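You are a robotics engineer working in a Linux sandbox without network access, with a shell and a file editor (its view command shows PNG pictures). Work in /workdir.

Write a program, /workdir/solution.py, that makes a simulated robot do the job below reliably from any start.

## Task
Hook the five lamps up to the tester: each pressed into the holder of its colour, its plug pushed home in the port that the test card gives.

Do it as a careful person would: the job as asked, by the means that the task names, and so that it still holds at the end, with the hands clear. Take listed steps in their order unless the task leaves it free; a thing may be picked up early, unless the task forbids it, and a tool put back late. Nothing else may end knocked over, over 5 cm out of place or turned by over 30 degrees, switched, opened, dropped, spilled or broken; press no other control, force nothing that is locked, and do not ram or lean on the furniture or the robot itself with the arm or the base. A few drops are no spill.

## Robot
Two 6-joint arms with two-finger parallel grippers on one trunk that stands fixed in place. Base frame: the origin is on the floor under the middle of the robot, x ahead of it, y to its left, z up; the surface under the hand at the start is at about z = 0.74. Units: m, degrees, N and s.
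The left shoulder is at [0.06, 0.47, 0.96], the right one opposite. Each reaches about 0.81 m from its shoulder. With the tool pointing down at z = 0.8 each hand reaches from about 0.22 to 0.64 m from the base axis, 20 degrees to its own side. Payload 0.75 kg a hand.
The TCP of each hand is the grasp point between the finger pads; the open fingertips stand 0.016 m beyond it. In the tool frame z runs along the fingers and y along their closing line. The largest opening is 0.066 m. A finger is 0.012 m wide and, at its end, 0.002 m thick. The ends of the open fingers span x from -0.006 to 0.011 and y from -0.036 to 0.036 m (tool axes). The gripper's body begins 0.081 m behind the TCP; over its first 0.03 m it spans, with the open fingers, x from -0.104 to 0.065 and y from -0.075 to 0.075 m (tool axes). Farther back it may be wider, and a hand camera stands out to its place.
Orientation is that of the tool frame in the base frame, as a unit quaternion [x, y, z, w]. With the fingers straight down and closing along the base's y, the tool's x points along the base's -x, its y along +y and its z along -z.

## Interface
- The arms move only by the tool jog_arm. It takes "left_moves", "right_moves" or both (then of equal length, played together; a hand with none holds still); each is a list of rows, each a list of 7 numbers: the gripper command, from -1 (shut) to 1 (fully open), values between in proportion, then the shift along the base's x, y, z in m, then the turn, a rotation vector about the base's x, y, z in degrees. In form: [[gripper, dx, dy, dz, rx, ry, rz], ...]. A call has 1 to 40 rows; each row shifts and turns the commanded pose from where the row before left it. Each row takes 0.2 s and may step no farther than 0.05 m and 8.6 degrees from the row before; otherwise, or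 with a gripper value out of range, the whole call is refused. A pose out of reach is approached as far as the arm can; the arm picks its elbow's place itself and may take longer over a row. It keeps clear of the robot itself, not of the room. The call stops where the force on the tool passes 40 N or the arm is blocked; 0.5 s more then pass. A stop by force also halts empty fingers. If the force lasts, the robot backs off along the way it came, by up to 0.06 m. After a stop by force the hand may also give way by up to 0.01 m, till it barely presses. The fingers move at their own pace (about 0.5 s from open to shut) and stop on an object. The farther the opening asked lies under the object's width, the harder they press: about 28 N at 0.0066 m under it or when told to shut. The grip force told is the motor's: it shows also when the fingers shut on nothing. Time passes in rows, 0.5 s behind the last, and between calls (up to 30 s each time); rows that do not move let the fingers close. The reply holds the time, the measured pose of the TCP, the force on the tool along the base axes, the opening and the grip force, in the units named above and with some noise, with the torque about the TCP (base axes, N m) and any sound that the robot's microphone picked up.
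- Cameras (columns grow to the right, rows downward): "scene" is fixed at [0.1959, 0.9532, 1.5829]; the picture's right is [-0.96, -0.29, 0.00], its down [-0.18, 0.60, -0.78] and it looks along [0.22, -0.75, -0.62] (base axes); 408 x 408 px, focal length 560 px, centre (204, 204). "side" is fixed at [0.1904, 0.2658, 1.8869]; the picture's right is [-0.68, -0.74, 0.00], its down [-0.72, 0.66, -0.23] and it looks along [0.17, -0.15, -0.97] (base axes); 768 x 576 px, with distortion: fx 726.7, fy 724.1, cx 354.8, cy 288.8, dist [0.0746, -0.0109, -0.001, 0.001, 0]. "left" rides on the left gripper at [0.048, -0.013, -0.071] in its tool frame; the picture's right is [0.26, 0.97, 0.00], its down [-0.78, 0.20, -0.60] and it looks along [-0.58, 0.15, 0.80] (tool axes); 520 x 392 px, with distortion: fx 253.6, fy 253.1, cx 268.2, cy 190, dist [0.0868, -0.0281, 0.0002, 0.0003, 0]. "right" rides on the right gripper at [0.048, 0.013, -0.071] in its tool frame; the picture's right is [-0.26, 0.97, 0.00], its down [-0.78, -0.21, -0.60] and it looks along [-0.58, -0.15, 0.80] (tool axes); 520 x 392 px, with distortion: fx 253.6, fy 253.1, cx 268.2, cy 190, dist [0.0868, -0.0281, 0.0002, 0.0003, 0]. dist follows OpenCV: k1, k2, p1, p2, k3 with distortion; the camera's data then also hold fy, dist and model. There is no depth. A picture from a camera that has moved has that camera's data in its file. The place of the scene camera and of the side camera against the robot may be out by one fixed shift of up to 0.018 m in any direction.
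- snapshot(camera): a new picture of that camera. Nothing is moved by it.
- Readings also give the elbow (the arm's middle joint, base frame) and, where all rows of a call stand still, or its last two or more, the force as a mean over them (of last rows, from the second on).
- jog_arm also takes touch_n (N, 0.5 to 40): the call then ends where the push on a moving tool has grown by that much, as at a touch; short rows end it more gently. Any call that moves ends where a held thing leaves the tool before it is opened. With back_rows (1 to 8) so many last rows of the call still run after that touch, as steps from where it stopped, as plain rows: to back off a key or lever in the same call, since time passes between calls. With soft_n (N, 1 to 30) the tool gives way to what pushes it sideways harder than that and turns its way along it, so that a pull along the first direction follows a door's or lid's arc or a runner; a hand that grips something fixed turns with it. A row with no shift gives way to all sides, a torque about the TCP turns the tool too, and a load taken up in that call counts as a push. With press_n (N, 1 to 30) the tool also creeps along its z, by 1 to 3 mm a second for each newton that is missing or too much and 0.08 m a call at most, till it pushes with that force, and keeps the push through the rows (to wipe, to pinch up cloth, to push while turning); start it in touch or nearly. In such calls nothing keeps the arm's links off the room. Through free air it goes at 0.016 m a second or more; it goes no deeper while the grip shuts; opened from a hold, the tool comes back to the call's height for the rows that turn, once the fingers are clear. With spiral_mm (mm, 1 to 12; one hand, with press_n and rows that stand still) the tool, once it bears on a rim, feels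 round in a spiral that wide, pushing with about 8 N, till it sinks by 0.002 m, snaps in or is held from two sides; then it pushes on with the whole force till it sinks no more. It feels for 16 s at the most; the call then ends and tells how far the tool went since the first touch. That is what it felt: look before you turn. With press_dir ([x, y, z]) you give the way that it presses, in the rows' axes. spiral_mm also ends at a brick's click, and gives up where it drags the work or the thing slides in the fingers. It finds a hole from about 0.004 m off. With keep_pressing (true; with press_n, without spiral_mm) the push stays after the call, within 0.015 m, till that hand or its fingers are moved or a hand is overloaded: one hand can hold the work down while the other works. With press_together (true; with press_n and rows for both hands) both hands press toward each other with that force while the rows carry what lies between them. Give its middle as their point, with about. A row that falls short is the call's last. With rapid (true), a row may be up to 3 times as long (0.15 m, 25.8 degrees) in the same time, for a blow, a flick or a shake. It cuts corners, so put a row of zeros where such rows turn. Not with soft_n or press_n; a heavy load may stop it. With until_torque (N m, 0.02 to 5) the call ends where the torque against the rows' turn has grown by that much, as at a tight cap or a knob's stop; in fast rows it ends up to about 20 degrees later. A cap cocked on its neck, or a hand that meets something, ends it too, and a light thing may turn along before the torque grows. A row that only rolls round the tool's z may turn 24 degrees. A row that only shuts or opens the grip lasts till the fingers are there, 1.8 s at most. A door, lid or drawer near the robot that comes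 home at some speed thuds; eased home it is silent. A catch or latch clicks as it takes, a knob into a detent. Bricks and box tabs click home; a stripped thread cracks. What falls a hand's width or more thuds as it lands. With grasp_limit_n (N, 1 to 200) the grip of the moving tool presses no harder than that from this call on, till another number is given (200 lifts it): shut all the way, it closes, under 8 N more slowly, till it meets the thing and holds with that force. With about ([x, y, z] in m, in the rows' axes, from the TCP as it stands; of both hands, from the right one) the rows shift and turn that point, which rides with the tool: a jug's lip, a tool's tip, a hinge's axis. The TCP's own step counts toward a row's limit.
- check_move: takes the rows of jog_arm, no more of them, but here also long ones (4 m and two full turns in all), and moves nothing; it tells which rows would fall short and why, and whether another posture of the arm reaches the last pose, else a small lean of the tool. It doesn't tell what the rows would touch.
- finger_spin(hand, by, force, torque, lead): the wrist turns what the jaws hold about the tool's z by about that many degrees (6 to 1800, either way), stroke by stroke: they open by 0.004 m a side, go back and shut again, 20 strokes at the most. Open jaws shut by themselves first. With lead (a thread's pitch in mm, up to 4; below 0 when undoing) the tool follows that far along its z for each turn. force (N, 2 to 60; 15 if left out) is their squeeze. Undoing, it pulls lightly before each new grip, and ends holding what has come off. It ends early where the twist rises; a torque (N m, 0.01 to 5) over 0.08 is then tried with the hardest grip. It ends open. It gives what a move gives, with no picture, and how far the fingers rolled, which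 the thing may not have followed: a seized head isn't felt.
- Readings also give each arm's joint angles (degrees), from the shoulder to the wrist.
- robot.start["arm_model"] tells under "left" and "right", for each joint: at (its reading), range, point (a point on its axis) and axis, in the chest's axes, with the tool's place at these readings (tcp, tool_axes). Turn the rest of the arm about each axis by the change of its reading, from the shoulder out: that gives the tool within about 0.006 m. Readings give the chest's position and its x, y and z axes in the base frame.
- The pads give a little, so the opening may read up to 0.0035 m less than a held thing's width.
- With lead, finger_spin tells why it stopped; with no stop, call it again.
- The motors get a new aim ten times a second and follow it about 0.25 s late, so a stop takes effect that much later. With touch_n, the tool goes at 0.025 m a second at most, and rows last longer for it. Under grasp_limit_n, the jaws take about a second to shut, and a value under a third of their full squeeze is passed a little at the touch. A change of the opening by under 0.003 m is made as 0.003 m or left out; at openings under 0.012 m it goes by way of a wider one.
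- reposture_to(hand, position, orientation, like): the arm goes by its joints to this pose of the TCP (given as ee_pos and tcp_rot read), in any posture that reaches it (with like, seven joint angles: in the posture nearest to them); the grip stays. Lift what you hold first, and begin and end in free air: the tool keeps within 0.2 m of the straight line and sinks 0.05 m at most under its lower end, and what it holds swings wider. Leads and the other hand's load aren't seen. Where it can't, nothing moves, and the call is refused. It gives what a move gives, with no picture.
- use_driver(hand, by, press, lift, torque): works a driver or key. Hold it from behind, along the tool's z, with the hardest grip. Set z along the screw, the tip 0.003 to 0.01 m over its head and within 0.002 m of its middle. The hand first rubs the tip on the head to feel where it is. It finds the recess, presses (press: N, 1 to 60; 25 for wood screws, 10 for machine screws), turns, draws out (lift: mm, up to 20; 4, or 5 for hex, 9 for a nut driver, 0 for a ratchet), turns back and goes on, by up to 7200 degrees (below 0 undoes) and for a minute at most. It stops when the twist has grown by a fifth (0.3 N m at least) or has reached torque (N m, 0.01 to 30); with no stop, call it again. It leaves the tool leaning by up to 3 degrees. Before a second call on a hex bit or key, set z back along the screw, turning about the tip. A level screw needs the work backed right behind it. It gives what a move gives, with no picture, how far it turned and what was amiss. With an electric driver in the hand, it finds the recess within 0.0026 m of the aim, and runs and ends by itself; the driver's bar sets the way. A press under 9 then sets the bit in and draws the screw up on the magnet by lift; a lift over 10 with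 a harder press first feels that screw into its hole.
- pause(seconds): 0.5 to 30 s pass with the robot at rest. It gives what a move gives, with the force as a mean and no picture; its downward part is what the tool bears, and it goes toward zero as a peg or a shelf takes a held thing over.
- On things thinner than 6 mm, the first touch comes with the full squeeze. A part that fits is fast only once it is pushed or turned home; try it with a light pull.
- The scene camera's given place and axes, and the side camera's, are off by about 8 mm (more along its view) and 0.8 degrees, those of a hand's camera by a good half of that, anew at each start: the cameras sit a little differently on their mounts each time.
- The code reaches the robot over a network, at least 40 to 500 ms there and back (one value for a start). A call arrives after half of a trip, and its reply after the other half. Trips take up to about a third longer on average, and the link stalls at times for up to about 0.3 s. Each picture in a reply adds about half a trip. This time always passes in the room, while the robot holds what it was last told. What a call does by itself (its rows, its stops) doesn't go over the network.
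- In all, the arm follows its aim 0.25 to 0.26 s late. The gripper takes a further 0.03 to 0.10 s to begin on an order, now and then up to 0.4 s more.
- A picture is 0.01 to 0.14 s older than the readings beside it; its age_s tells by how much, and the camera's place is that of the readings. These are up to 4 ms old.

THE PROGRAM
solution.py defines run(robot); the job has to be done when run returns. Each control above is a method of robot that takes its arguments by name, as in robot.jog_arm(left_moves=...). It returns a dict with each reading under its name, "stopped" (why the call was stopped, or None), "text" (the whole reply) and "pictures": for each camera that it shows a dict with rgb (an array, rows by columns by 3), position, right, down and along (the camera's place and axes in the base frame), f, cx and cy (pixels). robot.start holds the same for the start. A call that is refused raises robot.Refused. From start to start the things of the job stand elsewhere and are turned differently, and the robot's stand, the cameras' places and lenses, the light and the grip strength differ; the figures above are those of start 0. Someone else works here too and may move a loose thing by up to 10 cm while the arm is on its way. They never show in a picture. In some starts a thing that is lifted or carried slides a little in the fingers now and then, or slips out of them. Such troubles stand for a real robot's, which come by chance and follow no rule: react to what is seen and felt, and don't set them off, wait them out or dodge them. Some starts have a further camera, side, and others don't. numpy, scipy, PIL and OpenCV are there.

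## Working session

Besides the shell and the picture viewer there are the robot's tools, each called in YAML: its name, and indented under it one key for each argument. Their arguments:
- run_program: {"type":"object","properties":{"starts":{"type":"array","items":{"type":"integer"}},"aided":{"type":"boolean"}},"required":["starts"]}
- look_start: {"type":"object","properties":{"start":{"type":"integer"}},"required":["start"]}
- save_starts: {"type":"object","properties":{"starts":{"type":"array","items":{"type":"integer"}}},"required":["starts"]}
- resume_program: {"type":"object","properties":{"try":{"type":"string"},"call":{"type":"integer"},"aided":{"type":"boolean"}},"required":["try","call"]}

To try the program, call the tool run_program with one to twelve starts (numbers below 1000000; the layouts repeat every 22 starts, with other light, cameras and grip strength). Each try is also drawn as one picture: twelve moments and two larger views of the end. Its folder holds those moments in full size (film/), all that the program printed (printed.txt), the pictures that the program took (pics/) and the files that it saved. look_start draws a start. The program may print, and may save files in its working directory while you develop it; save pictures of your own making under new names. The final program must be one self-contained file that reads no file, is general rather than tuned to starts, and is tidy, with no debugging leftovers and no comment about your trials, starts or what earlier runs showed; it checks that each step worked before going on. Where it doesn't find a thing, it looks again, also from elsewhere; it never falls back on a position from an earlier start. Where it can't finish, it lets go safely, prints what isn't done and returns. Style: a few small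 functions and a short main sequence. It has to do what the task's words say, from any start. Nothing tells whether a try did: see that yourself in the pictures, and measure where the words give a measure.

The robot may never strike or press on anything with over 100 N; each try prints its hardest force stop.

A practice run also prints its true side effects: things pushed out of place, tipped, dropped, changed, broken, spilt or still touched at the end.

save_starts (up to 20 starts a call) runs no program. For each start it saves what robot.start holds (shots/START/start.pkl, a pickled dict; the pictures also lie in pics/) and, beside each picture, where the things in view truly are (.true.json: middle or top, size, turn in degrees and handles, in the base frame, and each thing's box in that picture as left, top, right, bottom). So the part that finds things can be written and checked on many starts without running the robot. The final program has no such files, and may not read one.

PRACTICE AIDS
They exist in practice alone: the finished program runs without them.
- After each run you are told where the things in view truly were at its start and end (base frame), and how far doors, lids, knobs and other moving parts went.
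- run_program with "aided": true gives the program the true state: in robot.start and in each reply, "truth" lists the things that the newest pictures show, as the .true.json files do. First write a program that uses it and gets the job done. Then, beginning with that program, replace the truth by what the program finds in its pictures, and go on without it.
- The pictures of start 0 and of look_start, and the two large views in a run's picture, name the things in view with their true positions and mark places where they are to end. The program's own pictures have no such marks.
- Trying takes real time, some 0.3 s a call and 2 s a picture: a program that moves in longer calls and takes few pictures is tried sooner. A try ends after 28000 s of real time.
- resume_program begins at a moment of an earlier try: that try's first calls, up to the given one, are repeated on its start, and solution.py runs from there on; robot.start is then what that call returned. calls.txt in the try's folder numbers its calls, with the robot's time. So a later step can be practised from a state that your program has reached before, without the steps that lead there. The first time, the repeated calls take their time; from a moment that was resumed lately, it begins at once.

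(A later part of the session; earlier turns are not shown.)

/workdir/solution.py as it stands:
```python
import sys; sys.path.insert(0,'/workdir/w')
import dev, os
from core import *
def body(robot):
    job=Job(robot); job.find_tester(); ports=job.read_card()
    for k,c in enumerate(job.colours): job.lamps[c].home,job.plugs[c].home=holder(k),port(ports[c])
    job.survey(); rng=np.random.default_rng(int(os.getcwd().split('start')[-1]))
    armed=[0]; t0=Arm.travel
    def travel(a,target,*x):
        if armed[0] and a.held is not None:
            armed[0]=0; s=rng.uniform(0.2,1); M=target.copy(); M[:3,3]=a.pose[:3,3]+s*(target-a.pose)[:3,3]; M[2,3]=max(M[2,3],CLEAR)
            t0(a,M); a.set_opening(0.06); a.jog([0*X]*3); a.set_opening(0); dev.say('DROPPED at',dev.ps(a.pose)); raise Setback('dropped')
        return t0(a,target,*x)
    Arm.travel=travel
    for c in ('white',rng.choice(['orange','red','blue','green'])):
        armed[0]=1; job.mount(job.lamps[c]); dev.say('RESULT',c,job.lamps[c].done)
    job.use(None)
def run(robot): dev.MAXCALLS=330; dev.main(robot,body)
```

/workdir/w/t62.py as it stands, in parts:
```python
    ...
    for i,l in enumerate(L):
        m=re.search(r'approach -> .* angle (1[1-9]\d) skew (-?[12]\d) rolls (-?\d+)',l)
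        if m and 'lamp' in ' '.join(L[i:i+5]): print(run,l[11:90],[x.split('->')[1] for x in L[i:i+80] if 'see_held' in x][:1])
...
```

run_program:
  starts: [300,301,302,304,306,308,310,312,314,316,318,320]
  aided: true

```text
start 300: the program ran to its end; ended at 427 s after 171 calls; force stops 0; side effects: none; picture: runs/059_start300/film.png
truly, at the start (base frame, m): orange lamp lead middle [0.413, 0.236, 0.747]; orange plate lamp middle [0.539, 0.298, 0.774], turned -86.0 degrees; orange lamp plug middle [0.386, 0.084, 0.746], turned -87.0 degrees; red lamp lead middle [0.461, -0.18, 0.747]; red plate lamp middle [0.612, -0.146, 0.774], turned -68.0 degrees; red lamp plug middle [0.348, -0.095, 0.746], turned -75.0 degrees; white lamp lead middle [0.366, 0.387, 0.747]; white plate lamp middle [0.531, 0.407, 0.774], turned -86.0 degrees; white lamp plug middle [0.259, 0.295, 0.746], turned 67.0 degrees; blue lamp lead middle [0.475, -0.252, 0.747]; blue plate lamp middle [0.632, -0.197, 0.774], turned -68.0 degrees; blue lamp plug middle [0.339, -0.218, 0.746], turned 145.0 degrees; green lamp lead middle [0.385, 0.316, 0.747]; green plate lamp middle [0.535, 0.352, 0.774], turned -86.0 degrees; green lamp plug middle [0.322, 0.19, 0.746], turned -78.0 degrees; lamp tester middle [0.496, 0.065, 0.768], turned -96.0 degrees
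truly, at the end (base frame, m): orange lamp lead middle [0.466, 0.198, 0.773]; orange plate lamp middle [0.506, 0.161, 0.807], turned -91.0 degrees; orange lamp plug middle [0.397, 0.117, 0.746], turned -32.0 degrees; red lamp lead middle [0.461, -0.18, 0.747]; red plate lamp middle [0.612, -0.146, 0.774], turned -68.0 degrees; red lamp plug middle [0.348, -0.095, 0.746], turned -75.0 degrees; white lamp lead middle [0.443, 0.201, 0.775]; white plate lamp middle [0.496, 0.065, 0.807], turned -165.0 degrees; white lamp plug middle [0.439, 0.359, 0.746], turned -174.0 degrees; blue lamp lead middle [0.475, -0.252, 0.747]; blue plate lamp middle [0.632, -0.197, 0.774], turned -68.0 degrees; blue lamp plug middle [0.339, -0.218, 0.746], turned 145.0 degrees; green lamp lead middle [0.384, 0.311, 0.747]; green plate lamp middle [0.533, 0.354, 0.774], turned -75.0 degrees; green lamp plug middle [0.322, 0.19, 0.746], turned -33.0 degrees; fixings packet middle [0.335, 0.52, 0.75], turned -4.0 degrees

start 301: the program ran to its end; ended at 739 s after 233 calls; force stops 0; side effects: none; picture: runs/059_start301/film.png
truly, at the start (base frame, m): orange lamp lead middle [0.42, 0.223, 0.747]; orange plate lamp middle [0.54, 0.295, 0.774], turned -81.0 degrees; orange lamp plug middle [0.405, 0.07, 0.746], turned -82.0 degrees; red lamp lead middle [0.41, -0.21, 0.747]; red plate lamp middle [0.558, -0.252, 0.774], turned -97.0 degrees; red lamp plug middle [0.352, -0.081, 0.746], turned -104.0 degrees; white lamp lead middle [0.36, 0.369, 0.747]; white plate lamp middle [0.523, 0.404, 0.774], turned -81.0 degrees; white lamp plug middle [0.261, 0.269, 0.746], turned 72.0 degrees; blue lamp lead middle [0.388, -0.279, 0.747]; blue plate lamp middle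 [0.552, -0.307, 0.774], turned -97.0 degrees; blue lamp plug middle [0.285, -0.184, 0.746], turned 116.0 degrees; green lamp lead middle [0.385, 0.3, 0.747]; green plate lamp middle [0.532, 0.349, 0.774], turned -81.0 degrees; green lamp plug middle [0.333, 0.169, 0.746], turned -73.0 degrees; lamp tester middle [0.501, 0.01, 0.768], turned -95.0 degrees
truly, at the end (base frame, m): orange lamp lead middle [0.491, 0.198, 0.748]; orange plate lamp middle [0.502, 0.155, 0.751], turned 65.0 degrees; orange lamp plug middle [0.415, 0.082, 0.746], turned 129.0 degrees; red lamp lead middle [0.41, -0.21, 0.747]; red plate lamp middle [0.558, -0.252, 0.774], turned -97.0 degrees; red lamp plug middle [0.352, -0.081, 0.746], turned -104.0 degrees; white lamp lead middle [0.455, 0.131, 0.766]; white plate lamp middle [0.501, 0.01, 0.807], turned -88.0 degrees; white lamp plug middle [0.438, 0.287, 0.746], turned -134.0 degrees; blue lamp lead middle [0.388, -0.279, 0.747]; blue plate lamp middle [0.552, -0.307, 0.774], turned -97.0 degrees; blue lamp plug middle [0.285, -0.184, 0.746], turned 116.0 degrees; green lamp lead middle [0.386, 0.301, 0.747]; green plate lamp middle [0.534, 0.348, 0.774], turned -86.0 degrees; green lamp plug middle [0.333, 0.169, 0.746], turned -82.0 degrees; lamp tester middle [0.501, 0.01, 0.768], turned -95.0 degrees

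start 302: the program ran to its end; ended at 693 s after 214 calls; force stops 0; side effects: none; picture: runs/059_start302/film.png
truly, at the start (base frame, m): orange lamp lead middle [0.375, 0.17, 0.747]; orange plate lamp middle [0.508, 0.217, 0.774], turned -92.0 degrees; orange lamp plug middle [0.331, 0.022, 0.746], turned -93.0 degrees; red lamp lead middle [0.323, -0.151, 0.747]; red plate lamp middle [0.477, -0.166, 0.774], turned -86.0 degrees; red lamp plug middle [0.243, -0.035, 0.746], turned -93.0 degrees; white lamp lead middle [0.345, 0.324, 0.747]; white plate lamp middle [0.511, 0.327, 0.774], turned -92.0 degrees; white lamp plug middle [0.228, 0.245, 0.746], turned 61.0 degrees; blue lamp lead middle [0.314, -0.224, 0.747]; blue plate lamp middle [0.481, -0.221, 0.774], turned -86.0 degrees; blue lamp plug middle [0.195, -0.149, 0.746], turned 127.0 degrees; green lamp lead middle [0.356, 0.252, 0.747]; green plate lamp middle [0.509, 0.272, 0.774], turned -92.0 degrees; green lamp plug middle [0.28, 0.133, 0.746], turned -84.0 degrees; lamp tester middle [0.418, 0.016, 0.768], turned -88.0 degrees
truly, at the end (base frame, m): orange lamp lead middle [0.375, 0.17, 0.747]; orange plate lamp middle [0.507, 0.219, 0.774], turned -90.0 degrees; orange lamp plug middle [0.331, 0.022, 0.746], turned -97.0 degrees; red lamp lead middle [0.323, -0.151, 0.747]; red plate lamp middle [0.477, -0.166, 0.774], turned -86.0 degrees; red lamp plug middle [0.243, -0.035, 0.746], turned -93.0 degrees; white lamp lead middle [0.375, 0.286, 0.747]; white plate lamp middle [0.456, 0.301, 0.757], turned 148.0 degrees; white lamp plug middle [0.284, 0.267, 0.746], turned 21.0 degrees; blue lamp lead middle [0.314, -0.224, 0.747]; blue plate lamp middle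 [0.481, -0.221, 0.774], turned -86.0 degrees; blue lamp plug middle [0.195, -0.149, 0.746], turned 127.0 degrees; green lamp lead middle [0.365, -0.131, 0.77]; green plate lamp middle [0.421, -0.08, 0.807], turned -25.0 degrees; green lamp plug middle [0.292, -0.019, 0.746], turned -154.0 degrees; gold bolt pot middle [0.375, -0.595, 0.769], turned 21.0 degrees

start 304: the program ran to its end; ended at 616 s after 237 calls; force stops 0; side effects: none; picture: runs/059_start304/film.png
truly, at the start (base frame, m): orange lamp lead middle [0.421, 0.161, 0.747]; orange plate lamp middle [0.534, 0.245, 0.774], turned -75.0 degrees; orange lamp plug middle [0.422, 0.006, 0.746], turned -76.0 degrees; red lamp lead middle [0.444, -0.241, 0.747]; red plate lamp middle [0.585, -0.306, 0.774], turned -105.0 degrees; red lamp plug middle [0.406, -0.106, 0.746], turned -112.0 degrees; white lamp lead middle [0.347, 0.3, 0.747]; white plate lamp middle [0.505, 0.351, 0.774], turned -75.0 degrees; white lamp plug middle [0.259, 0.19, 0.746], turned 77.0 degrees; blue lamp lead middle [0.412, -0.307, 0.747]; blue plate lamp middle [0.57, -0.359, 0.774], turned -105.0 degrees; blue lamp plug middle [0.324, -0.197, 0.746], turned 108.0 degrees; green lamp lead middle [0.378, 0.234, 0.747]; green plate lamp middle [0.519, 0.298, 0.774], turned -75.0 degrees; green lamp plug middle [0.34, 0.098, 0.746], turned -67.0 degrees; lamp rack middle [0.519, 0.298, 0.751], turned -75.0 degrees
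truly, at the end (base frame, m): orange lamp lead middle [0.422, 0.157, 0.747]; orange plate lamp middle [0.533, 0.246, 0.774], turned -67.0 degrees; orange lamp plug middle [0.426, 0.004, 0.746], turned -75.0 degrees; red lamp lead middle [0.444, -0.241, 0.747]; red plate lamp middle [0.585, -0.306, 0.774], turned -105.0 degrees; red lamp plug middle [0.406, -0.106, 0.746], turned -110.0 degrees; white lamp lead middle [0.46, -0.176, 0.775]; white plate lamp middle [0.517, -0.038, 0.807], turned -8.0 degrees; white lamp plug middle [0.476, -0.331, 0.746], turned 35.0 degrees; blue lamp lead middle [0.415, -0.301, 0.747]; blue plate lamp middle [0.57, -0.359, 0.774], turned -106.0 degrees; blue lamp plug middle [0.324, -0.197, 0.746], turned 75.0 degrees; green lamp lead middle [0.401, -0.185, 0.76]; green plate lamp middle [0.511, -0.134, 0.807], turned -68.0 degrees; green lamp plug middle [0.306, -0.088, 0.746], turned -29.0 degrees; fixings packet middle [0.335, 0.42, 0.75], turned -4.0 degrees
truly, parts that move: brown kit mailer right inner wall turns from 90 (shut) to 0 (open) degrees: 0 at the start, 0 to 0 on the way, 0 at the end

start 306: the program ran to its end; ended at 594 s after 254 calls; force stops 0; side effects: none; picture: runs/059_start306/film.png
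truly, at the start (base frame, m): orange lamp lead middle [0.378, 0.036, 0.747]; orange plate lamp middle [0.492, 0.118, 0.774], turned -75.0 degrees; orange lamp plug middle [0.378, -0.119, 0.746], turned -77.0 degrees; red lamp lead middle [0.382, -0.332, 0.747]; red plate lamp middle [0.524, -0.392, 0.774], turned -104.0 degrees; red lamp plug middle [0.34, -0.197, 0.746], turned -111.0 degrees; white lamp lead middle [0.305, 0.175, 0.747]; white plate lamp middle [0.464, 0.225, 0.774], turned -75.0 degrees; white lamp plug middle [0.216, 0.066, 0.746], turned 77.0 degrees; blue lamp lead middle [0.352, -0.399, 0.747]; blue plate lamp middle [0.511, -0.446, 0.774], turned -104.0 degrees; blue lamp plug middle [0.261, -0.291, 0.746], turned 109.0 degrees; green lamp lead middle [0.336, 0.109, 0.747]; green plate lamp middle [0.478, 0.171, 0.774], turned -75.0 degrees; green lamp plug middle [0.297, -0.026, 0.746], turned -68.0 degrees; lamp rack middle [0.518, -0.419, 0.751], turned -104.0 degrees
truly, at the end (base frame, m): orange lamp lead middle [0.38, 0.037, 0.747]; orange plate lamp middle [0.494, 0.12, 0.774], turned -75.0 degrees; orange lamp plug middle [0.378, -0.119, 0.746], turned -73.0 degrees; red lamp lead middle [0.382, -0.332, 0.747]; red plate lamp middle [0.524, -0.392, 0.774], turned -104.0 degrees; red lamp plug middle [0.34, -0.197, 0.746], turned -111.0 degrees; white lamp lead middle [0.406, -0.26, 0.773]; white plate lamp middle [0.497, -0.146, 0.807], turned -11.0 degrees; white lamp plug middle [0.401, -0.404, 0.749], turned -99.0 degrees; blue lamp lead middle [0.354, -0.394, 0.747]; blue plate lamp middle [0.511, -0.446, 0.774], turned -107.0 degrees; blue lamp plug middle [0.261, -0.291, 0.746], turned 141.0 degrees; green lamp lead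 middle [0.441, -0.179, 0.779]; green plate lamp middle [0.507, -0.241, 0.81], turned 0.0 degrees; green lamp plug middle [0.333, -0.049, 0.746], turned -135.0 degrees; brown kit mailer right outer wall middle [0.315, 0.477, 0.741], turned to 0.0 degrees (shut 90.0, open 0.0)
truly, parts that move: brown kit mailer right outer wall turns from 90 (shut) to 0 (open) degrees: 0 at the start, 0 to 0 on the way, 0 at the end

start 308: the program ran to its end; ended at 510 s after 206 calls; force stops 0; side effects: none; picture: runs/059_start308/film.png
truly, at the start (base frame, m): orange lamp lead middle [0.454, 0.211, 0.747]; orange plate lamp middle [0.583, 0.267, 0.774], turned -88.0 degrees; orange lamp plug middle [0.42, 0.06, 0.746], turned -89.0 degrees; red lamp lead middle [0.446, -0.164, 0.747]; red plate lamp middle [0.598, -0.192, 0.774], turned -91.0 degrees; red lamp plug middle [0.376, -0.042, 0.746], turned -98.0 degrees; white lamp lead middle [0.413, 0.363, 0.747]; white plate lamp middle [0.578, 0.377, 0.774], turned -88.0 degrees; white lamp plug middle [0.302, 0.276, 0.746], turned 64.0 degrees; blue lamp lead middle [0.431, -0.236, 0.747]; blue plate lamp middle [0.597, -0.247, 0.774], turned -91.0 degrees; blue lamp plug middle [0.319, -0.151, 0.746], turned 122.0 degrees; green lamp lead middle [0.429, 0.291, 0.747]; green plate lamp middle [0.58, 0.322, 0.774], turned -88.0 degrees; green lamp plug middle [0.361, 0.168, 0.746], turned -80.0 degrees; lamp tester middle [0.533, 0.048, 0.768], turned -90.0 degrees
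truly, at the end (base frame, m): orange lamp lead middle [0.454, 0.211, 0.747]; orange plate lamp middle [0.583, 0.267, 0.774], turned -87.0 degrees; orange lamp plug middle [0.42, 0.06, 0.746], turned -115.0 degrees; red lamp lead middle [0.443, -0.164, 0.747]; red plate lamp middle [0.598, -0.193, 0.774], turned -93.0 degrees; red lamp plug middle [0.367, -0.043, 0.746], turned -87.0 degrees; white lamp lead middle [0.472, 0.149, 0.761]; white plate lamp middle [0.533, 0.048, 0.807], turned -140.0 degrees; white lamp plug middle [0.43, 0.294, 0.746], turned -47.0 degrees; blue lamp lead middle [0.427, -0.031, 0.771]; blue plate lamp middle [0.533, 0.0, 0.807], turned -161.0 degrees; blue lamp plug middle [0.315, -0.143, 0.746], turned -126.0 degrees; green lamp lead middle [0.429, 0.29, 0.747]; green plate lamp middle [0.581, 0.322, 0.774], turned -82.0 degrees; green lamp plug middle [0.361, 0.168, 0.746], turned -88.0 degrees; fixings packet middle [0.385, 0.52, 0.75], turned -4.0 degrees

start 310: the program ran to its end; ended at 749 s after 297 calls; force stops 0; side effects: none; picture: runs/059_start310/film.png
truly, at the start (base frame, m): orange lamp lead middle [0.433, -0.032, 0.747]; orange plate lamp middle [0.552, 0.043, 0.774], turned -79.0 degrees; orange lamp plug middle [0.423, -0.186, 0.746], turned -81.0 degrees; red lamp lead middle [0.397, -0.316, 0.747]; red plate lamp middle [0.551, -0.329, 0.774], turned -86.0 degrees; red lamp plug middle [0.316, -0.201, 0.746], turned -93.0 degrees; white lamp lead middle [0.369, 0.113, 0.747]; white plate lamp middle [0.531, 0.152, 0.774], turned -79.0 degrees; white lamp plug middle [0.273, 0.01, 0.746], turned 73.0 degrees; blue lamp lead middle [0.389, -0.389, 0.747]; blue plate lamp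 middle [0.555, -0.384, 0.774], turned -86.0 degrees; blue lamp plug middle [0.269, -0.315, 0.746], turned 127.0 degrees; green lamp lead middle [0.396, 0.044, 0.747]; green plate lamp middle [0.541, 0.098, 0.774], turned -79.0 degrees; green lamp plug middle [0.348, -0.088, 0.746], turned -71.0 degrees; lamp rack middle [0.541, 0.098, 0.751], turned -79.0 degrees
truly, at the end (base frame, m): orange lamp lead middle [0.415, -0.063, 0.78]; orange plate lamp middle [0.507, -0.067, 0.807], turned -2.0 degrees; orange lamp plug middle [0.353, -0.137, 0.746], turned 39.0 degrees; red lamp lead middle [0.397, -0.316, 0.747]; red plate lamp middle [0.551, -0.329, 0.774], turned -86.0 degrees; red lamp plug middle [0.316, -0.201, 0.746], turned -93.0 degrees; white lamp lead middle [0.485, -0.252, 0.781]; white plate lamp middle [0.536, -0.158, 0.807], turned 2.0 degrees; white lamp plug middle [0.444, -0.379, 0.746], turned -117.0 degrees; blue lamp lead middle [0.389, -0.389, 0.747]; blue plate lamp middle [0.555, -0.384, 0.774], turned -86.0 degrees; blue lamp plug middle [0.269, -0.315, 0.746], turned 61.0 degrees; green lamp lead middle [0.396, 0.043, 0.747]; green plate lamp middle [0.54, 0.099, 0.774], turned -80.0 degrees; green lamp plug middle [0.349, -0.09, 0.746], turned -89.0 degrees; brown kit mailer right front ear middle [0.323, 0.485, 0.741], turned to -0.0 degrees (shut 90.0, open 0.0)
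truly, parts that move: brown kit mailer right front ear turns from 90 (shut) to 0 (open) degrees: -0 at the start, -0 to -0 on the way, -0 at the end

start 312: the program ran to its end; ended at 524 s after 208 calls; force stops 0; side effects: none; picture: runs/059_start312/film.png
truly, at the start (base frame, m): orange lamp lead middle [0.391, 0.066, 0.747]; orange plate lamp middle [0.511, 0.139, 0.774], turned -80.0 degrees; orange lamp plug middle [0.378, -0.088, 0.746], turned -82.0 degrees; red lamp lead middle [0.317, -0.296, 0.747]; red plate lamp middle [0.461, -0.352, 0.774], turned -102.0 degrees; red lamp plug middle [0.271, -0.163, 0.746], turned -109.0 degrees; white lamp lead middle [0.329, 0.211, 0.747]; white plate lamp middle [0.492, 0.247, 0.774], turned -80.0 degrees; white lamp plug middle [0.231, 0.11, 0.746], turned 72.0 degrees; blue lamp lead middle [0.289, -0.364, 0.747]; blue plate lamp middle [0.45, -0.406, 0.774], turned -102.0 degrees; blue lamp plug middle [0.195, -0.259, 0.746], turned 111.0 degrees; green lamp lead middle [0.355, 0.142, 0.747]; green plate lamp middle [0.501, 0.193, 0.774], turned -80.0 degrees; green lamp plug middle [0.305, 0.011, 0.746], turned -72.0 degrees; lamp rack middle [0.456, -0.379, 0.751], turned -102.0 degrees
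truly, at the end (base frame, m): orange lamp lead middle [0.455, -0.107, 0.794]; orange plate lamp middle [0.478, -0.059, 0.807], turned -135.0 degrees; orange lamp plug middle [0.357, -0.213, 0.749], turned -156.0 degrees; red lamp lead middle [0.317, -0.296, 0.747]; red plate lamp middle [0.461, -0.352, 0.774], turned -102.0 degrees; red lamp plug middle [0.271, -0.163, 0.746], turned -109.0 degrees; white lamp lead middle [0.373, -0.064, 0.762]; white plate lamp middle [0.491, -0.154, 0.807], turned -104.0 degrees; white lamp plug middle [0.265, 0.049, 0.747], turned -14.0 degrees; blue lamp lead middle [0.289, -0.364, 0.747]; blue plate lamp middle [0.45, -0.406, 0.774], turned -102.0 degrees; blue lamp plug middle [0.195, -0.259, 0.746], turned 111.0 degrees; green lamp lead middle [0.343, 0.145, 0.747]; green plate lamp middle [0.488, 0.194, 0.774], turned -85.0 degrees; green lamp plug middle [0.29, 0.01, 0.746], turned -89.0 degrees; brown kit mailer right outer wall middle [0.315, 0.477, 0.741], turned to 0.0 degrees (shut 90.0, open 0.0)
truly, parts that move: brown kit mailer right outer wall turns from 90 (shut) to 0 (open) degrees: 0 at the start, 0 to 0 on the way, 0 at the end

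start 314: the program ran to its end; ended at 507 s after 198 calls; force stops 0; side effects: none; picture: runs/059_start314/film.png
truly, at the start (base frame, m): orange lamp lead middle [0.386, 0.071, 0.747]; orange plate lamp middle [0.505, 0.146, 0.774], turned -79.0 degrees; orange lamp plug middle [0.375, -0.083, 0.746], turned -81.0 degrees; red lamp lead middle [0.371, -0.197, 0.747]; red plate lamp middle [0.512, -0.26, 0.774], turned -105.0 degrees; red lamp plug middle [0.332, -0.061, 0.746], turned -112.0 degrees; white lamp lead middle [0.323, 0.215, 0.747]; white plate lamp middle [0.484, 0.254, 0.774], turned -79.0 degrees; white lamp plug middle [0.226, 0.113, 0.746], turned 73.0 degrees; blue lamp lead middle [0.34, -0.263, 0.747]; blue plate lamp middle [0.498, -0.313, 0.774], turned -105.0 degrees; blue lamp plug middle [0.251, -0.153, 0.746], turned 108.0 degrees; green lamp lead middle [0.349, 0.147, 0.747]; green plate lamp middle [0.495, 0.2, 0.774], turned -79.0 degrees; green lamp plug middle [0.301, 0.015, 0.746], turned -72.0 degrees; lamp rack middle [0.495, 0.2, 0.751], turned -79.0 degrees
truly, at the end (base frame, m): orange lamp lead middle [0.386, 0.067, 0.747]; orange plate lamp middle [0.505, 0.145, 0.774], turned -67.0 degrees; orange lamp plug middle [0.375, -0.083, 0.746], turned -113.0 degrees; red lamp lead middle [0.483, 0.118, 0.787]; red plate lamp middle [0.518, -0.011, 0.807], turned 156.0 degrees; red lamp plug middle [0.362, 0.212, 0.746], turned 23.0 degrees; white lamp lead middle [0.477, -0.106, 0.796]; white plate lamp middle [0.507, -0.058, 0.807], turned -177.0 degrees; white lamp plug middle [0.428, -0.218, 0.751], turned -171.0 degrees; blue lamp lead middle [0.34, -0.263, 0.747]; blue plate lamp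 middle [0.498, -0.313, 0.774], turned -105.0 degrees; blue lamp plug middle [0.251, -0.153, 0.746], turned 108.0 degrees; green lamp lead middle [0.35, 0.146, 0.747]; green plate lamp middle [0.495, 0.2, 0.774], turned -74.0 degrees; green lamp plug middle [0.301, 0.015, 0.746], turned -95.0 degrees; brown kit mailer right inner wall middle [0.365, 0.508, 0.741], turned to 0.0 degrees (shut 90.0, open 0.0)
truly, parts that move: brown kit mailer right inner wall turns from 90 (shut) to 0 (open) degrees: 0 at the start, 0 to 0 on the way, 0 at the end

start 316: the program ran to its end; ended at 512 s after 183 calls; force stops 0; side effects: none; picture: runs/059_start316/film.png
truly, at the start (base frame, m): orange lamp lead middle [0.379, 0.059, 0.747]; orange plate lamp middle [0.515, 0.093, 0.774], turned -98.0 degrees; orange lamp plug middle [0.32, -0.083, 0.746], turned -99.0 degrees; red lamp lead middle [0.353, -0.275, 0.747]; red plate lamp middle [0.505, -0.306, 0.774], turned -92.0 degrees; red lamp plug middle [0.286, -0.151, 0.746], turned -99.0 degrees; white lamp lead middle [0.364, 0.217, 0.747]; white plate lamp middle [0.53, 0.202, 0.774], turned -98.0 degrees; white lamp plug middle [0.24, 0.15, 0.746], turned 55.0 degrees; blue lamp lead middle [0.337, -0.346, 0.747]; blue plate lamp middle [0.502, -0.361, 0.774], turned -92.0 degrees; blue lamp plug middle [0.226, -0.258, 0.746], turned 121.0 degrees; green lamp lead middle [0.368, 0.143, 0.747]; green plate lamp middle [0.522, 0.147, 0.774], turned -98.0 degrees; green lamp plug middle [0.28, 0.033, 0.746], turned -90.0 degrees; lamp tester middle [0.469, -0.109, 0.768], turned -94.0 degrees
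truly, at the end (base frame, m): orange lamp lead middle [0.398, -0.002, 0.776]; orange plate lamp middle [0.476, -0.014, 0.807], turned -5.0 degrees; orange lamp plug middle [0.32, -0.083, 0.746], turned -27.0 degrees; red lamp lead middle [0.353, -0.275, 0.747]; red plate lamp middle [0.505, -0.306, 0.774], turned -92.0 degrees; red lamp plug middle [0.286, -0.151, 0.746], turned -99.0 degrees; white lamp lead middle [0.342, -0.07, 0.764]; white plate lamp middle [0.469, -0.109, 0.807], turned -79.0 degrees; white lamp plug middle [0.283, 0.068, 0.746], turned -7.0 degrees; blue lamp lead middle [0.337, -0.346, 0.747]; blue plate lamp middle [0.502, -0.361, 0.774], turned -92.0 degrees; blue lamp plug middle [0.226, -0.258, 0.746], turned 121.0 degrees; green lamp lead middle [0.373, 0.142, 0.747]; green plate lamp middle [0.527, 0.147, 0.774], turned -97.0 degrees; green lamp plug middle [0.282, 0.033, 0.746], turned -47.0 degrees; brown kit mailer right front ear middle [0.273, 0.535, 0.741], turned to -0.0 degrees (shut 90.0, open 0.0)
truly, parts that move: brown kit mailer right front ear turns from 90 (shut) to 0 (open) degrees: -0 at the start, -0 to -0 on the way, -0 at the end

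start 318: the program ran to its end; ended at 557 s after 263 calls; force stops 0; side effects: none; picture: runs/059_start318/film.png
truly, at the start (base frame, m): orange lamp lead middle [0.411, -0.034, 0.747]; orange plate lamp middle [0.543, 0.016, 0.774], turned -91.0 degrees; orange lamp plug middle [0.369, -0.182, 0.746], turned -92.0 degrees; red lamp lead middle [0.468, -0.357, 0.747]; red plate lamp middle [0.623, -0.36, 0.774], turned -82.0 degrees; red lamp plug middle [0.38, -0.248, 0.746], turned -89.0 degrees; white lamp lead middle [0.378, 0.121, 0.747]; white plate lamp middle [0.545, 0.126, 0.774], turned -91.0 degrees; white lamp plug middle [0.263, 0.04, 0.746], turned 61.0 degrees; blue lamp lead middle [0.466, -0.43, 0.747]; blue plate lamp middle [0.631, -0.414, 0.774], turned -82.0 degrees; blue lamp plug middle [0.341, -0.364, 0.746], turned 131.0 degrees; green lamp lead middle [0.39, 0.048, 0.747]; green plate lamp middle [0.544, 0.071, 0.774], turned -91.0 degrees; green lamp plug middle [0.316, -0.071, 0.746], turned -83.0 degrees; lamp rack middle [0.627, -0.387, 0.751], turned -82.0 degrees
truly, at the end (base frame, m): orange lamp lead middle [0.465, -0.039, 0.76]; orange plate lamp middle [0.505, -0.071, 0.807], turned 145.0 degrees; orange lamp plug middle [0.371, -0.151, 0.746], turned -52.0 degrees; red lamp lead middle [0.468, -0.357, 0.747]; red plate lamp middle [0.623, -0.36, 0.774], turned -82.0 degrees; red lamp plug middle [0.38, -0.248, 0.746], turned -84.0 degrees; white lamp lead middle [0.418, -0.223, 0.758]; white plate lamp middle [0.492, -0.166, 0.807], turned -116.0 degrees; white lamp plug middle [0.365, -0.379, 0.746], turned -10.0 degrees; blue lamp lead middle [0.466, -0.43, 0.747]; blue plate lamp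 middle [0.631, -0.414, 0.774], turned -82.0 degrees; blue lamp plug middle [0.341, -0.364, 0.746], turned 131.0 degrees; green lamp lead middle [0.388, 0.044, 0.747]; green plate lamp middle [0.542, 0.067, 0.774], turned -93.0 degrees; green lamp plug middle [0.317, -0.076, 0.746], turned -113.0 degrees; brown kit mailer right front ear middle [0.273, 0.485, 0.741], turned to -0.0 degrees (shut 90.0, open 0.0)
truly, parts that move: brown kit mailer right front ear turns from 90 (shut) to 0 (open) degrees: -0 at the start, -0 to -0 on the way, -0 at the end

start 320: the program ran to its end; ended at 1098 s after 292 calls; force stops 0; side effects: none; picture: runs/059_start320/film.png
truly, at the start (base frame, m): orange lamp lead middle [0.438, 0.05, 0.747]; orange plate lamp middle [0.578, 0.063, 0.774], turned -106.0 degrees; orange lamp plug middle [0.359, -0.083, 0.746], turned -108.0 degrees; red lamp lead middle [0.505, -0.309, 0.747]; red plate lamp middle [0.647, -0.369, 0.774], turned -104.0 degrees; red lamp plug middle [0.463, -0.175, 0.746], turned -111.0 degrees; white lamp lead middle [0.447, 0.207, 0.747]; white plate lamp middle [0.608, 0.169, 0.774], turned -106.0 degrees; white lamp plug middle [0.314, 0.159, 0.746], turned 46.0 degrees; blue lamp lead middle [0.475, -0.376, 0.747]; blue plate lamp middle [0.634, -0.423, 0.774], turned -104.0 degrees; blue lamp plug middle [0.384, -0.268, 0.746], turned 109.0 degrees; green lamp lead middle [0.439, 0.134, 0.747]; green plate lamp middle [0.593, 0.116, 0.774], turned -106.0 degrees; green lamp plug middle [0.337, 0.038, 0.746], turned -98.0 degrees; lamp rack middle [0.641, -0.396, 0.751], turned -104.0 degrees
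truly, at the end (base frame, m): orange lamp lead middle [0.438, 0.05, 0.747]; orange plate lamp middle [0.578, 0.063, 0.774], turned -106.0 degrees; orange lamp plug middle [0.359, -0.083, 0.746], turned -105.0 degrees; red lamp lead middle [0.495, -0.198, 0.784]; red plate lamp middle [0.56, -0.116, 0.807], turned -127.0 degrees; red lamp plug middle [0.45, -0.176, 0.746], turned -174.0 degrees; white lamp lead middle [0.444, 0.117, 0.747]; white plate lamp middle [0.537, -0.019, 0.751], turned -83.0 degrees; white lamp plug middle [0.318, 0.156, 0.746], turned -29.0 degrees; blue lamp lead middle [0.474, -0.376, 0.747]; blue plate lamp middle [0.633, -0.424, 0.774], turned -101.0 degrees; blue lamp plug middle [0.384, -0.268, 0.746], turned 133.0 degrees; green lamp lead middle [0.439, 0.134, 0.747]; green plate lamp middle [0.593, 0.116, 0.774], turned -106.0 degrees; green lamp plug middle [0.337, 0.038, 0.746], turned -97.0 degrees; brown kit mailer right front ear middle [0.323, 0.485, 0.741], turned to -0.0 degrees (shut 90.0, open 0.0)
truly, parts that move: brown kit mailer right front ear turns from 90 (shut) to 0 (open) degrees: -0 at the start, -0 to -0 on the way, -0 at the end
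```

```bash
cd /workdir && cp solution.py w/drop.py && cp w/good_051.py solution.py && for d in runs/059_*; do echo "## $d"; grep -E "RESULT|DROPPED|SETBACK|find ->|approach ->|ABORT|Error|push " $d/log.txt | sed 's/^ *\([0-9]*\) *[0-9]* */\1 /; s/ goal.*//; s/ rel .*//; s/\(push [A-Z]*\).*/\1/; s/approach -> //; s/DROPPED at.*/DROP/' | cut -c1-95 | tr '\n' '|'; echo; done
```

```text
## runs/059_start300
22 left cost 1.09 angle 115 skew 0 rolls 40,30|32 DROP|32 !! SETBACK dropped|36 find -> (479,453,757 h2 e1) true [0.456, 0.455, 0.751] tilt 90|38 left cost 7.13 angle 150 skew -13 rolls -80,-20|88 left cost 1.70 angle 125 skew 0 rolls 0,0|97 push SNAP|99 RESULT white True|102 left cost 0.46 angle 115 skew 0 rolls -20,-10|112 DROP|112 !! SETBACK dropped|112 !! SETBACK the orange lamp slipped out of the fingers|116 find -> (537,228,754 h88 e4) true [0.529, 0.226, 0.751] tilt 90|118 left cost 2.08 angle 180 skew 0 rolls 90,-180|135 left cost 2.95 angle 145 skew 0 rolls 90,50|158 left cost 1.57 angle 125 skew 0 rolls 0,-10|168 push SNAP|170 RESULT orange True|
## runs/059_start301
22 left cost 1.12 angle 115 skew 0 rolls 40,30|33 DROP|33 !! SETBACK dropped|37 find -> (520,411,768 h-33 e-3) true [0.508, 0.407, 0.773] tilt 90|40 left cost 7.27 angle 145 skew 0 rolls -50,0|43 !! SETBACK the white lamp does not show from near by|47 find -> (515,409,769 h-32 e-4) true [0.508, 0.407, 0.773] tilt 90|53 left cost 3.65 angle 135 skew 0 rolls -90,-10|58 !! SETBACK the fingers did not get round the white lamp|61 find -> (518,410,767 h-32 e-3) true [0.508, 0.407, 0.773] tilt 90|69 left cost 4.67 angle 135 skew 0 rolls -90,-10|74 !! SETBACK the fingers did not get round the white lamp|77 find -> (518,410,766 h-33 e-2) true [0.508, 0.407, 0.773] tilt 90|82 left cost 5.15 angle 145 skew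 0 rolls -50,0|125 !! SETBACK the white lamp slipped out of the fingers|129 find -> (511,15,797 h55 e-88) true [0.501, 0.01, 0.809] tilt 0|139 !! SETBACK the white lamp is not where it was|143 find -> (509,15,799 h40 e-87) true [0.501, 0.01, 0.809] tilt 0|148 !! SETBACK the white lamp is not where it was|151 find -> (509,15,801 h29 e-86) true [0.501, 0.01, 0.809] tilt 0|153 left cost 2.13 angle 125 skew 0 rolls 20,20|194 push SNAP|196 RESULT white True|199 left cost 0.75 angle 120 skew 0 rolls -30,-10|209 DROP|209 !! SETBACK dropped|213 find -> (518,159,743 h-27 e1) true [0.502, 0.155, 0.751] tilt 90|215 !! SETBACK no hand can get at the orange lamp|218 find -> (521,162,746 h-27 e1) true [0.502, 0.155, 0.751] tilt 90|220 !! SETBACK no hand can get at the orange lamp|223 find -> (522,162,746 h-27 e1) true [0.502, 0.155, 0.751] tilt 90|225 !! SETBACK no hand can get at the orange lamp|228 find -> (521,161,746 h-27 e1) true [0.502, 0.155, 0.751] tilt 90|230 !! SETBACK no hand can get at the orange lamp|233 find -> (521,162,746 h-27 e1) true [0.502, 0.155, 0.751] tilt 90|233 !! SETBACK no hand can get at the orange lamp|233 ABORT|
## runs/059_start302
42 left cost 0.84 angle 110 skew 0 rolls 0,10|52 DROP|52 !! SETBACK dropped|64 find -> (479,289,748 h-34 e3) true [0.46, 0.303, 0.757] tilt 117|66 !! SETBACK no hand can get at the white lamp|69 find -> (477,300,757 h-9 e1) true [0.46, 0.303, 0.757] tilt 117|71 left cost 8.14 angle 150 skew -13 rolls -80,-10|74 !! SETBACK the white lamp does not show from near by|80 find -> (477,302,756 h-8 e5) true [0.46, 0.303, 0.757] tilt 117|82 left cost 9.11 angle 150 skew -13 rolls -80,-10|85 !! SETBACK the white lamp does not show from near by|88 find -> (479,300,756 h-8 e4) true [0.46, 0.303, 0.757] tilt 117|90 left cost 10.13 angle 150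 skew -13 rolls -80,-10|93 !! SETBACK the white lamp does not show from near by|98 find -> (477,302,757 h-8 e6) true [0.46, 0.303, 0.757] tilt 117|102 left cost 10.67 angle 150 skew -26 rolls -80,-10|104 !! SETBACK the white lamp does not show from near by|109 find -> (477,302,756 h-8 e2) true [0.46, 0.303, 0.757] tilt 117|111 left cost 10.63 angle 150 skew -13 rolls -80,-10|114 !! SETBACK the white lamp does not show from near by|117 find -> (478,301,757 h-7 e1) true [0.46, 0.303, 0.757] tilt 117|119 left cost 11.04 angle 150 skew -26 rolls -80,-10|122 !! SETBACK the white lamp does not show from near by|123 RESULT white False|125 left cost 1.46 angle 135 skew 0 rolls -10,20|135 DROP|135 !! SETBACK dropped|135 !! SETBACK the green lamp slipped out of the fingers|140 find -> (321,-18,745 h5 e4) true [0.307, -0.024, 0.751] tilt 90|142 right cost 0.89 angle 195 skew -13 rolls 90,-180|156 right cost 3.21 angle 150 skew -13 rolls 90,20|202 right cost 1.03 angle 115 skew 0 rolls -10,-10|211 push SNAP|213 RESULT green True|
## runs/059_start304
24 left cost 2.00 angle 135 skew 0 rolls 40,30|37 DROP|37 !! SETBACK dropped|49 find -> (473,229,754 h103 e2) true [0.471, 0.228, 0.754] tilt 69|53 left cost 1.62 angle 180 skew 0 rolls 90,170|70 right cost 3.14 angle 145 skew -13 rolls 90,0|101 right cost 1.55 angle 125 skew 0 rolls 10,-10|112 push SNAP|114 RESULT white True|117 !! SETBACK the green lamp is not where it was|119 find -> (528,287,762 h-78 e-86) true [0.519, 0.298, 0.774] tilt 0|122 left cost 1.46 angle 120 skew 0 rolls -20,0|132 DROP|132 !! SETBACK dropped|132 !! SETBACK the green lamp slipped out of the fingers|136 find -> (517,141,749 h58 e0) true [0.508, 0.15, 0.751] tilt 90|138 left cost 8.01 angle 180 skew 0 rolls 80,160|141 !! SETBACK the green lamp does not show from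 near by|145 find -> (514,140,746 h57 e0) true [0.508, 0.15, 0.751] tilt 90|147 left cost 8.75 angle 180 skew 0 rolls 80,170|167 right cost 3.51 angle 150 skew 0 rolls 90,20|223 right cost 1.00 angle 115 skew 0 rolls 0,0|234 push SNAP|236 RESULT green True|
## runs/059_start306
20 left cost 1.45 angle 135 skew 0 rolls -10,20|30 DROP|30 !! SETBACK dropped|30 !! SETBACK the white lamp slipped out of the fingers|36 find -> (471,70,752 h57 e1) true [0.471, 0.057, 0.751] tilt 90|39 right cost 7.38 angle 145 skew -26 rolls 90,30|73 right cost 0.94 angle 115 skew 0 rolls 0,0|85 push SNAP|87 RESULT white True|90 left cost 1.65 angle 135 skew 0 rolls 0,30|100 DROP|100 !! SETBACK dropped|100 !! SETBACK the green lamp slipped out of the fingers|104 find -> (451,97,746 h60 e4) true [0.448, 0.084, 0.751] tilt 90|107 right cost 7.40 angle 150 skew -26 rolls 90,30|114 !! SETBACK the green lamp was not gripped 0.0657 0.027|119 find -> (445,86,746 h73 e3) true [0.444, 0.072, 0.751] tilt 90|122 right cost 8.34 angle 150 skew -26 rolls 80,30|148 right cost 1.52 angle 115 skew 0 rolls 0,10|164 push FAIL|168 right cost 2.24 angle 125 skew 0 rolls -10,20|185 push FAIL|189 right cost 2.86 angle 135 skew 0 rolls -10,10|206 push FAIL|210 right cost 3.01 angle 115 skew 0 rolls 0,10|227 push FAIL|231 right cost 3.14 angle 145 skew 0 rolls -10,10|251 push FAIL|253 RESULT green False|
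## runs/059_start308
32 left cost 1.19 angle 115 skew 0 rolls 30,30|42 DROP|42 !! SETBACK dropped|54 find -> (545,360,748 h-35 e3) true [0.532, 0.377, 0.758] tilt 119|61 left cost 1.48 angle 180 skew -13 rolls -70,-180|76 left cost 3.48 angle 145 skew 13 rolls -90,-10|128 left cost 2.13 angle 130 skew 0 rolls -10,10|137 push SNAP|139 RESULT white True|142 right cost 1.58 angle 130 skew 0 rolls 10,-20|153 DROP|153 !! SETBACK dropped|153 !! SETBACK the blue lamp slipped out of the fingers|163 find -> (403,-43,742 h29 e2) true [0.407, -0.048, 0.751] tilt 90|166 right cost 3.47 angle 150 skew 13 rolls -90,-20|193 left cost 1.92 angle 135 skew 0 rolls 0,10|203 push SNAP|205 RESULT blue True|
## runs/059_start310
22 left cost 1.89 angle 140 skew 0 rolls 0,30|32 DROP|32 !! SETBACK dropped|32 !! SETBACK the white lamp slipped out of the fingers|41 find -> (332,-34,754 h-78 e-3) true [0.346, -0.04, 0.751] tilt 90|44 right cost 3.70 angle 150 skew 26 rolls 90,30|46 !! SETBACK the white lamp does not show from near by|50 find -> (339,-35,751 h-68 e-3) true [0.346, -0.04, 0.751] tilt 90|52 right cost 4.78 angle 150 skew 26 rolls 90,30|109 right cost 1.51 angle 115 skew 0 rolls 0,0|122 push SNAP|124 RESULT white True|127 left cost 2.88 angle 135 skew 0 rolls 10,40|137 DROP|137 !! SETBACK dropped|137 !! SETBACK the orange lamp slipped out of the fingers|142 find -> (479,15,747 h48 e5) true [0.477, -0.007, 0.75] tilt 90|145 right cost 10.83 angle 150 skew -13 rolls 70,10|152 !! SETBACK the fingers did not get round the orange lamp|156 find -> (494,20,749 h54 e6) true [0.478, 0.004, 0.75] tilt 90|159 right cost 8.57 angle 150 skew -26 rolls 80,20|166 !! SETBACK the fingers did not get round the orange lamp|171 find -> (505,33,749 h66 e6) true [0.491, 0.017, 0.751] tilt 90|174 right cost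 9.47 angle 150 skew -26 rolls 80,20|180 !! SETBACK the fingers did not get round the orange lamp|184 find -> (494,34,752 h77 e6) true [0.487, 0.017, 0.751] tilt 90|192 left cost 3.97 angle 180 skew -26 rolls 70,170|215 right cost 6.68 angle 150 skew 26 rolls 100,30|282 right cost 2.75 angle 120 skew 0 rolls 10,10|294 push SNAP|296 RESULT orange True|
## runs/059_start312
28 left cost 1.58 angle 135 skew 0 rolls 0,30|38 DROP|38 !! SETBACK dropped|38 !! SETBACK the white lamp slipped out of the fingers|52 find -> (518,79,755 h-106 e-5) true [0.541, 0.091, 0.751] tilt 90|56 left cost 9.39 angle 145 skew -13 rolls -80,20|98 right cost 3.73 angle 115 skew 0 rolls -70,-40|120 push SNAP|122 RESULT white True|125 left cost 1.53 angle 135 skew 0 rolls 0,30|135 DROP|135 !! SETBACK dropped|148 find -> (286,-15,750 h162 e3) true [0.296, -0.027, 0.751] tilt 90|150 right cost 3.18 angle 150 skew 26 rolls -90,-10|177 right cost 2.03 angle 115 skew 0 rolls -40,-20|191 push FAIL|196 left cost 2.66 angle 145 skew 0 rolls 10,20|205 push SNAP|207 RESULT orange True|
## runs/059_start314
22 left cost 1.63 angle 130 skew 0 rolls -10,20|32 DROP|32 !! SETBACK dropped|44 find -> (456,220,754 h-33 e3) true [0.442, 0.234, 0.758] tilt 119|49 left cost 1.65 angle 180 skew -13 rolls -70,-180|67 right cost 2.75 angle 150 skew 13 rolls -90,-30|115 right cost 2.53 angle 125 skew 0 rolls -50,-30|125 push SNAP|127 RESULT white True|130 right cost 1.62 angle 135 skew 0 rolls 10,-10|139 DROP|139 !! SETBACK dropped|139 !! SETBACK the red lamp slipped out of the fingers|148 find -> (414,27,746 h-7 e3) true [0.393, 0.029, 0.751] tilt 90|151 left cost 3.56 angle 150 skew 0 rolls -90,0|184 left cost 2.31 angle 135 skew 0 rolls -20,0|195 push SNAP|197 RESULT red True|
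## runs/059_start316
34 left cost 2.39 angle 140 skew 0 rolls 0,30|44 DROP|44 !! SETBACK dropped|54 find -> (549,129,755 h-40 e-8) true [0.514, 0.173, 0.773] tilt 90|56 !! SETBACK the white lamp is not where it was|70 find -> (536,136,759 h-35 e-11) true [0.514, 0.173, 0.773] tilt 90|76 left cost 9.65 angle 150 skew 13 rolls 50,30|105 right cost 0.43 angle 115 skew 0 rolls 0,0|115 push SNAP|117 RESULT white True|120 left cost 1.00 angle 120 skew 0 rolls 10,20|130 DROP|130 !! SETBACK dropped|130 !! SETBACK the orange lamp slipped out of the fingers|134 find -> (383,-39,749 h-3 e3) true [0.373, -0.025, 0.751] tilt 90|136 left cost 3.76 angle 150 skew -26 rolls 90,20|172 right cost 0.93 angle 125 skew 0 rolls -10,-10|180 push SNAP|182 RESULT orange True|
## runs/059_start318
38 left cost 1.84 angle 140 skew 0 rolls 10,20|48 DROP|48 !! SETBACK dropped|48 !! SETBACK the white lamp slipped out of the fingers|52 find -> (476,-12,762 h24 e1) true [0.459, -0.013, 0.751] tilt 90|55 right cost 8.66 angle 150 skew 0 rolls 80,20|86 right cost 0.93 angle 115 skew 0 rolls -20,-10|102 push FAIL|145 push SNAP|147 RESULT white True|149 right cost 2.15 angle 125 skew 0 rolls -40,-20|160 DROP|160 !! SETBACK dropped|160 !! SETBACK the orange lamp slipped out of the fingers|168 find -> (280,-167,746 h173 e6) true [0.308, -0.178, 0.751] tilt 90|170 right cost 2.14 angle 180 skew 0 rolls -90,-150|188 left cost 5.70 angle 150 skew 26 rolls -90,20|248 left cost 5.05 angle 140 skew 0 rolls -50,20|260 push SNAP|262 RESULT orange True|
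## runs/059_start320
36 !! SETBACK the white lamp is not where it was|39 find -> (606,161,765 h-85 e-85) true [0.608, 0.169, 0.774] tilt 0|47 left cost 2.08 angle 140 skew 0 rolls -10,-160|57 DROP|57 !! SETBACK dropped|106 find -> (537,-18,761 h-107 e-80) true [0.537, -0.019, 0.751] tilt 90|109 !! SETBACK the white lamp is not where it was|154 find -> (766,-67,753 h-54 e-2) true [0.537, -0.019, 0.751] tilt 90|154 !! SETBACK no hand can get at the white lamp|172 find -> (745,-7,751 h-79 e5) true [0.537, -0.019, 0.751] tilt 90|172 !! SETBACK no hand can get at the white lamp|189 find -> (757,4,747 h-93 e4) true [0.537, -0.019, 0.751] tilt 90|189 !! SETBACK no hand can get at the white lamp|204 find -> (762,-42,747 h67 e-21) true [0.537, -0.019, 0.751] tilt 90|204 !! SETBACK no hand can get at the white lamp|243 find -> (754,3,747 h-91 e1) true [0.537, -0.019, 0.751] tilt 90|243 !! SETBACK no hand can get at the white lamp|243 RESULT white False|246 right cost 0.85 angle 120 skew 0 rolls 10,0|256 DROP|256 !! SETBACK dropped|256 !! SETBACK the red lamp slipped out of the fingers|260 find -> (595,-253,803 h-19 e1) true [0.583, -0.246, 0.806] tilt 90|262 right cost 2.50 angle 130 skew 0 rolls -90,-50|289 push SNAP|291 RESULT red True|
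```

```bash
cd /workdir; for f in runs/04*/log.txt runs/05[0-4]*/log.txt; do awk -v f=$f '/===========/{n=$5" "$6} /left the tool/{print f, n}' $f; done; ls runs/04*/log.txt runs/05[0-4]*/log.txt | wc -l; grep -E "see_seated|push|laid|left \(" runs/059_start306/log.txt | tail -14 | cut -c1-170; for s in 301 302 306 320; do echo $s $(grep -E "look" runs/059_start$s/log.txt | awk '{print $1":"$3}' | tr -d '#' | awk -F: -v s=$s '(s==301&&$1>=230)||(s==302&&$1>=66&&$1<=74)||(s==306&&$1>=205&&$1<=214)||(s==320&&$1>=58&&$1<=109)' | tr '\n' ' '); done
```

```text
runs/054_start11414/log.txt white lamp
46
  54   160   laid (357,-426,746 h-115 e0)
  73   193   see_seated -> white lamp [-4.8 0.2 -1.4 -0.0 0.2 0.3]  true [0.497, -0.145, 0.809] tilt 2 rel [ 0.  1. 41.]
  85   217   push SNAP 13.8N 10.8 10.9 11.2 11.6 11.9 12.2 13.2 (13.2 -3.2 -2.4) F [ 8 13 13 14 19 20]
 128   339   left (280,-4,746 h133 e0)
 148   382   see_seated -> green lamp [-2.1 0.1 0.6 -0.0 1.9 -0.7]  true [0.506, -0.241, 0.81] tilt 2 rel [ -1. -95.  42.]
 164   415   push FAIL 23.0N 11.4 11.9 12.6 13.3 13.4 13.4 13.8 14.1 14.3 15.1 18.5 (18.5 -1.8 -2.2) F [ 7 10 15 15 18 22 23 24 27 27]
 168   420   see_seated -> green lamp [-1.9 0.3 0.7 0.0 2.2 -0.6]  true [0.506, -0.241, 0.81] tilt 2 rel [ -1. -95.  42.]
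 185   456   push FAIL 24.9N 12.2 12.5 13.5 14.0 13.7 13.9 14.0 13.9 14.7 14.9 15.0 15.8 (15.8 -1.5 -3.2) F [ 8 12 15 15 20 19 24 23 30 29 32]
 189   460   see_seated -> green lamp [-2.3 0.1 -0.2 -0.0 3.5 -0.7]  true [0.506, -0.241, 0.81] tilt 2
 206   496   push FAIL 25.2N 11.4 12.5 12.8 13.0 12.6 12.9 13.0 13.5 13.7 13.9 14.2 14.4 (14.4 -0.3 -2.9) F [10 14 11 15 15 20 22 24 28 30 30]
 210   501   see_seated -> green lamp [-2.3 0.1 0.4 0.0 2.0 -0.7]  true [0.506, -0.241, 0.81] tilt 2 rel [ -1. -95.  42.]
 227   537   push FAIL 25.3N 12.4 12.8 13.6 13.9 14.2 14.3 14.4 14.5 14.5 15.0 15.2 17.0 (17.0 -1.6 -1.3) F [ 9 10 11 18 16 21 23 26 24 29 29]
 231   543   see_seated -> green lamp [-2.6 0.2 0.5 -0.0 2.1 -1.2]  true [0.506, -0.241, 0.81] tilt 2
 251   586   push FAIL 25.3N 10.7 10.9 11.0 12.1 12.0 12.1 12.1 12.4 12.8 13.0 15.1 15.5 (15.5 -0.8 -4.2) F [ 8 12 12 13 15 19 21 22 28 28 34]
301 230:62 233:63
302 66:24 69:25 71:26 74:27
306 210:39 213:40
320 61:21 64:22 67:23 70:24 73:25 76:26 79:27 82:28 85:29 88:30 91:31 94:32 97:33 100:34 103:35 106:36 109:37
```

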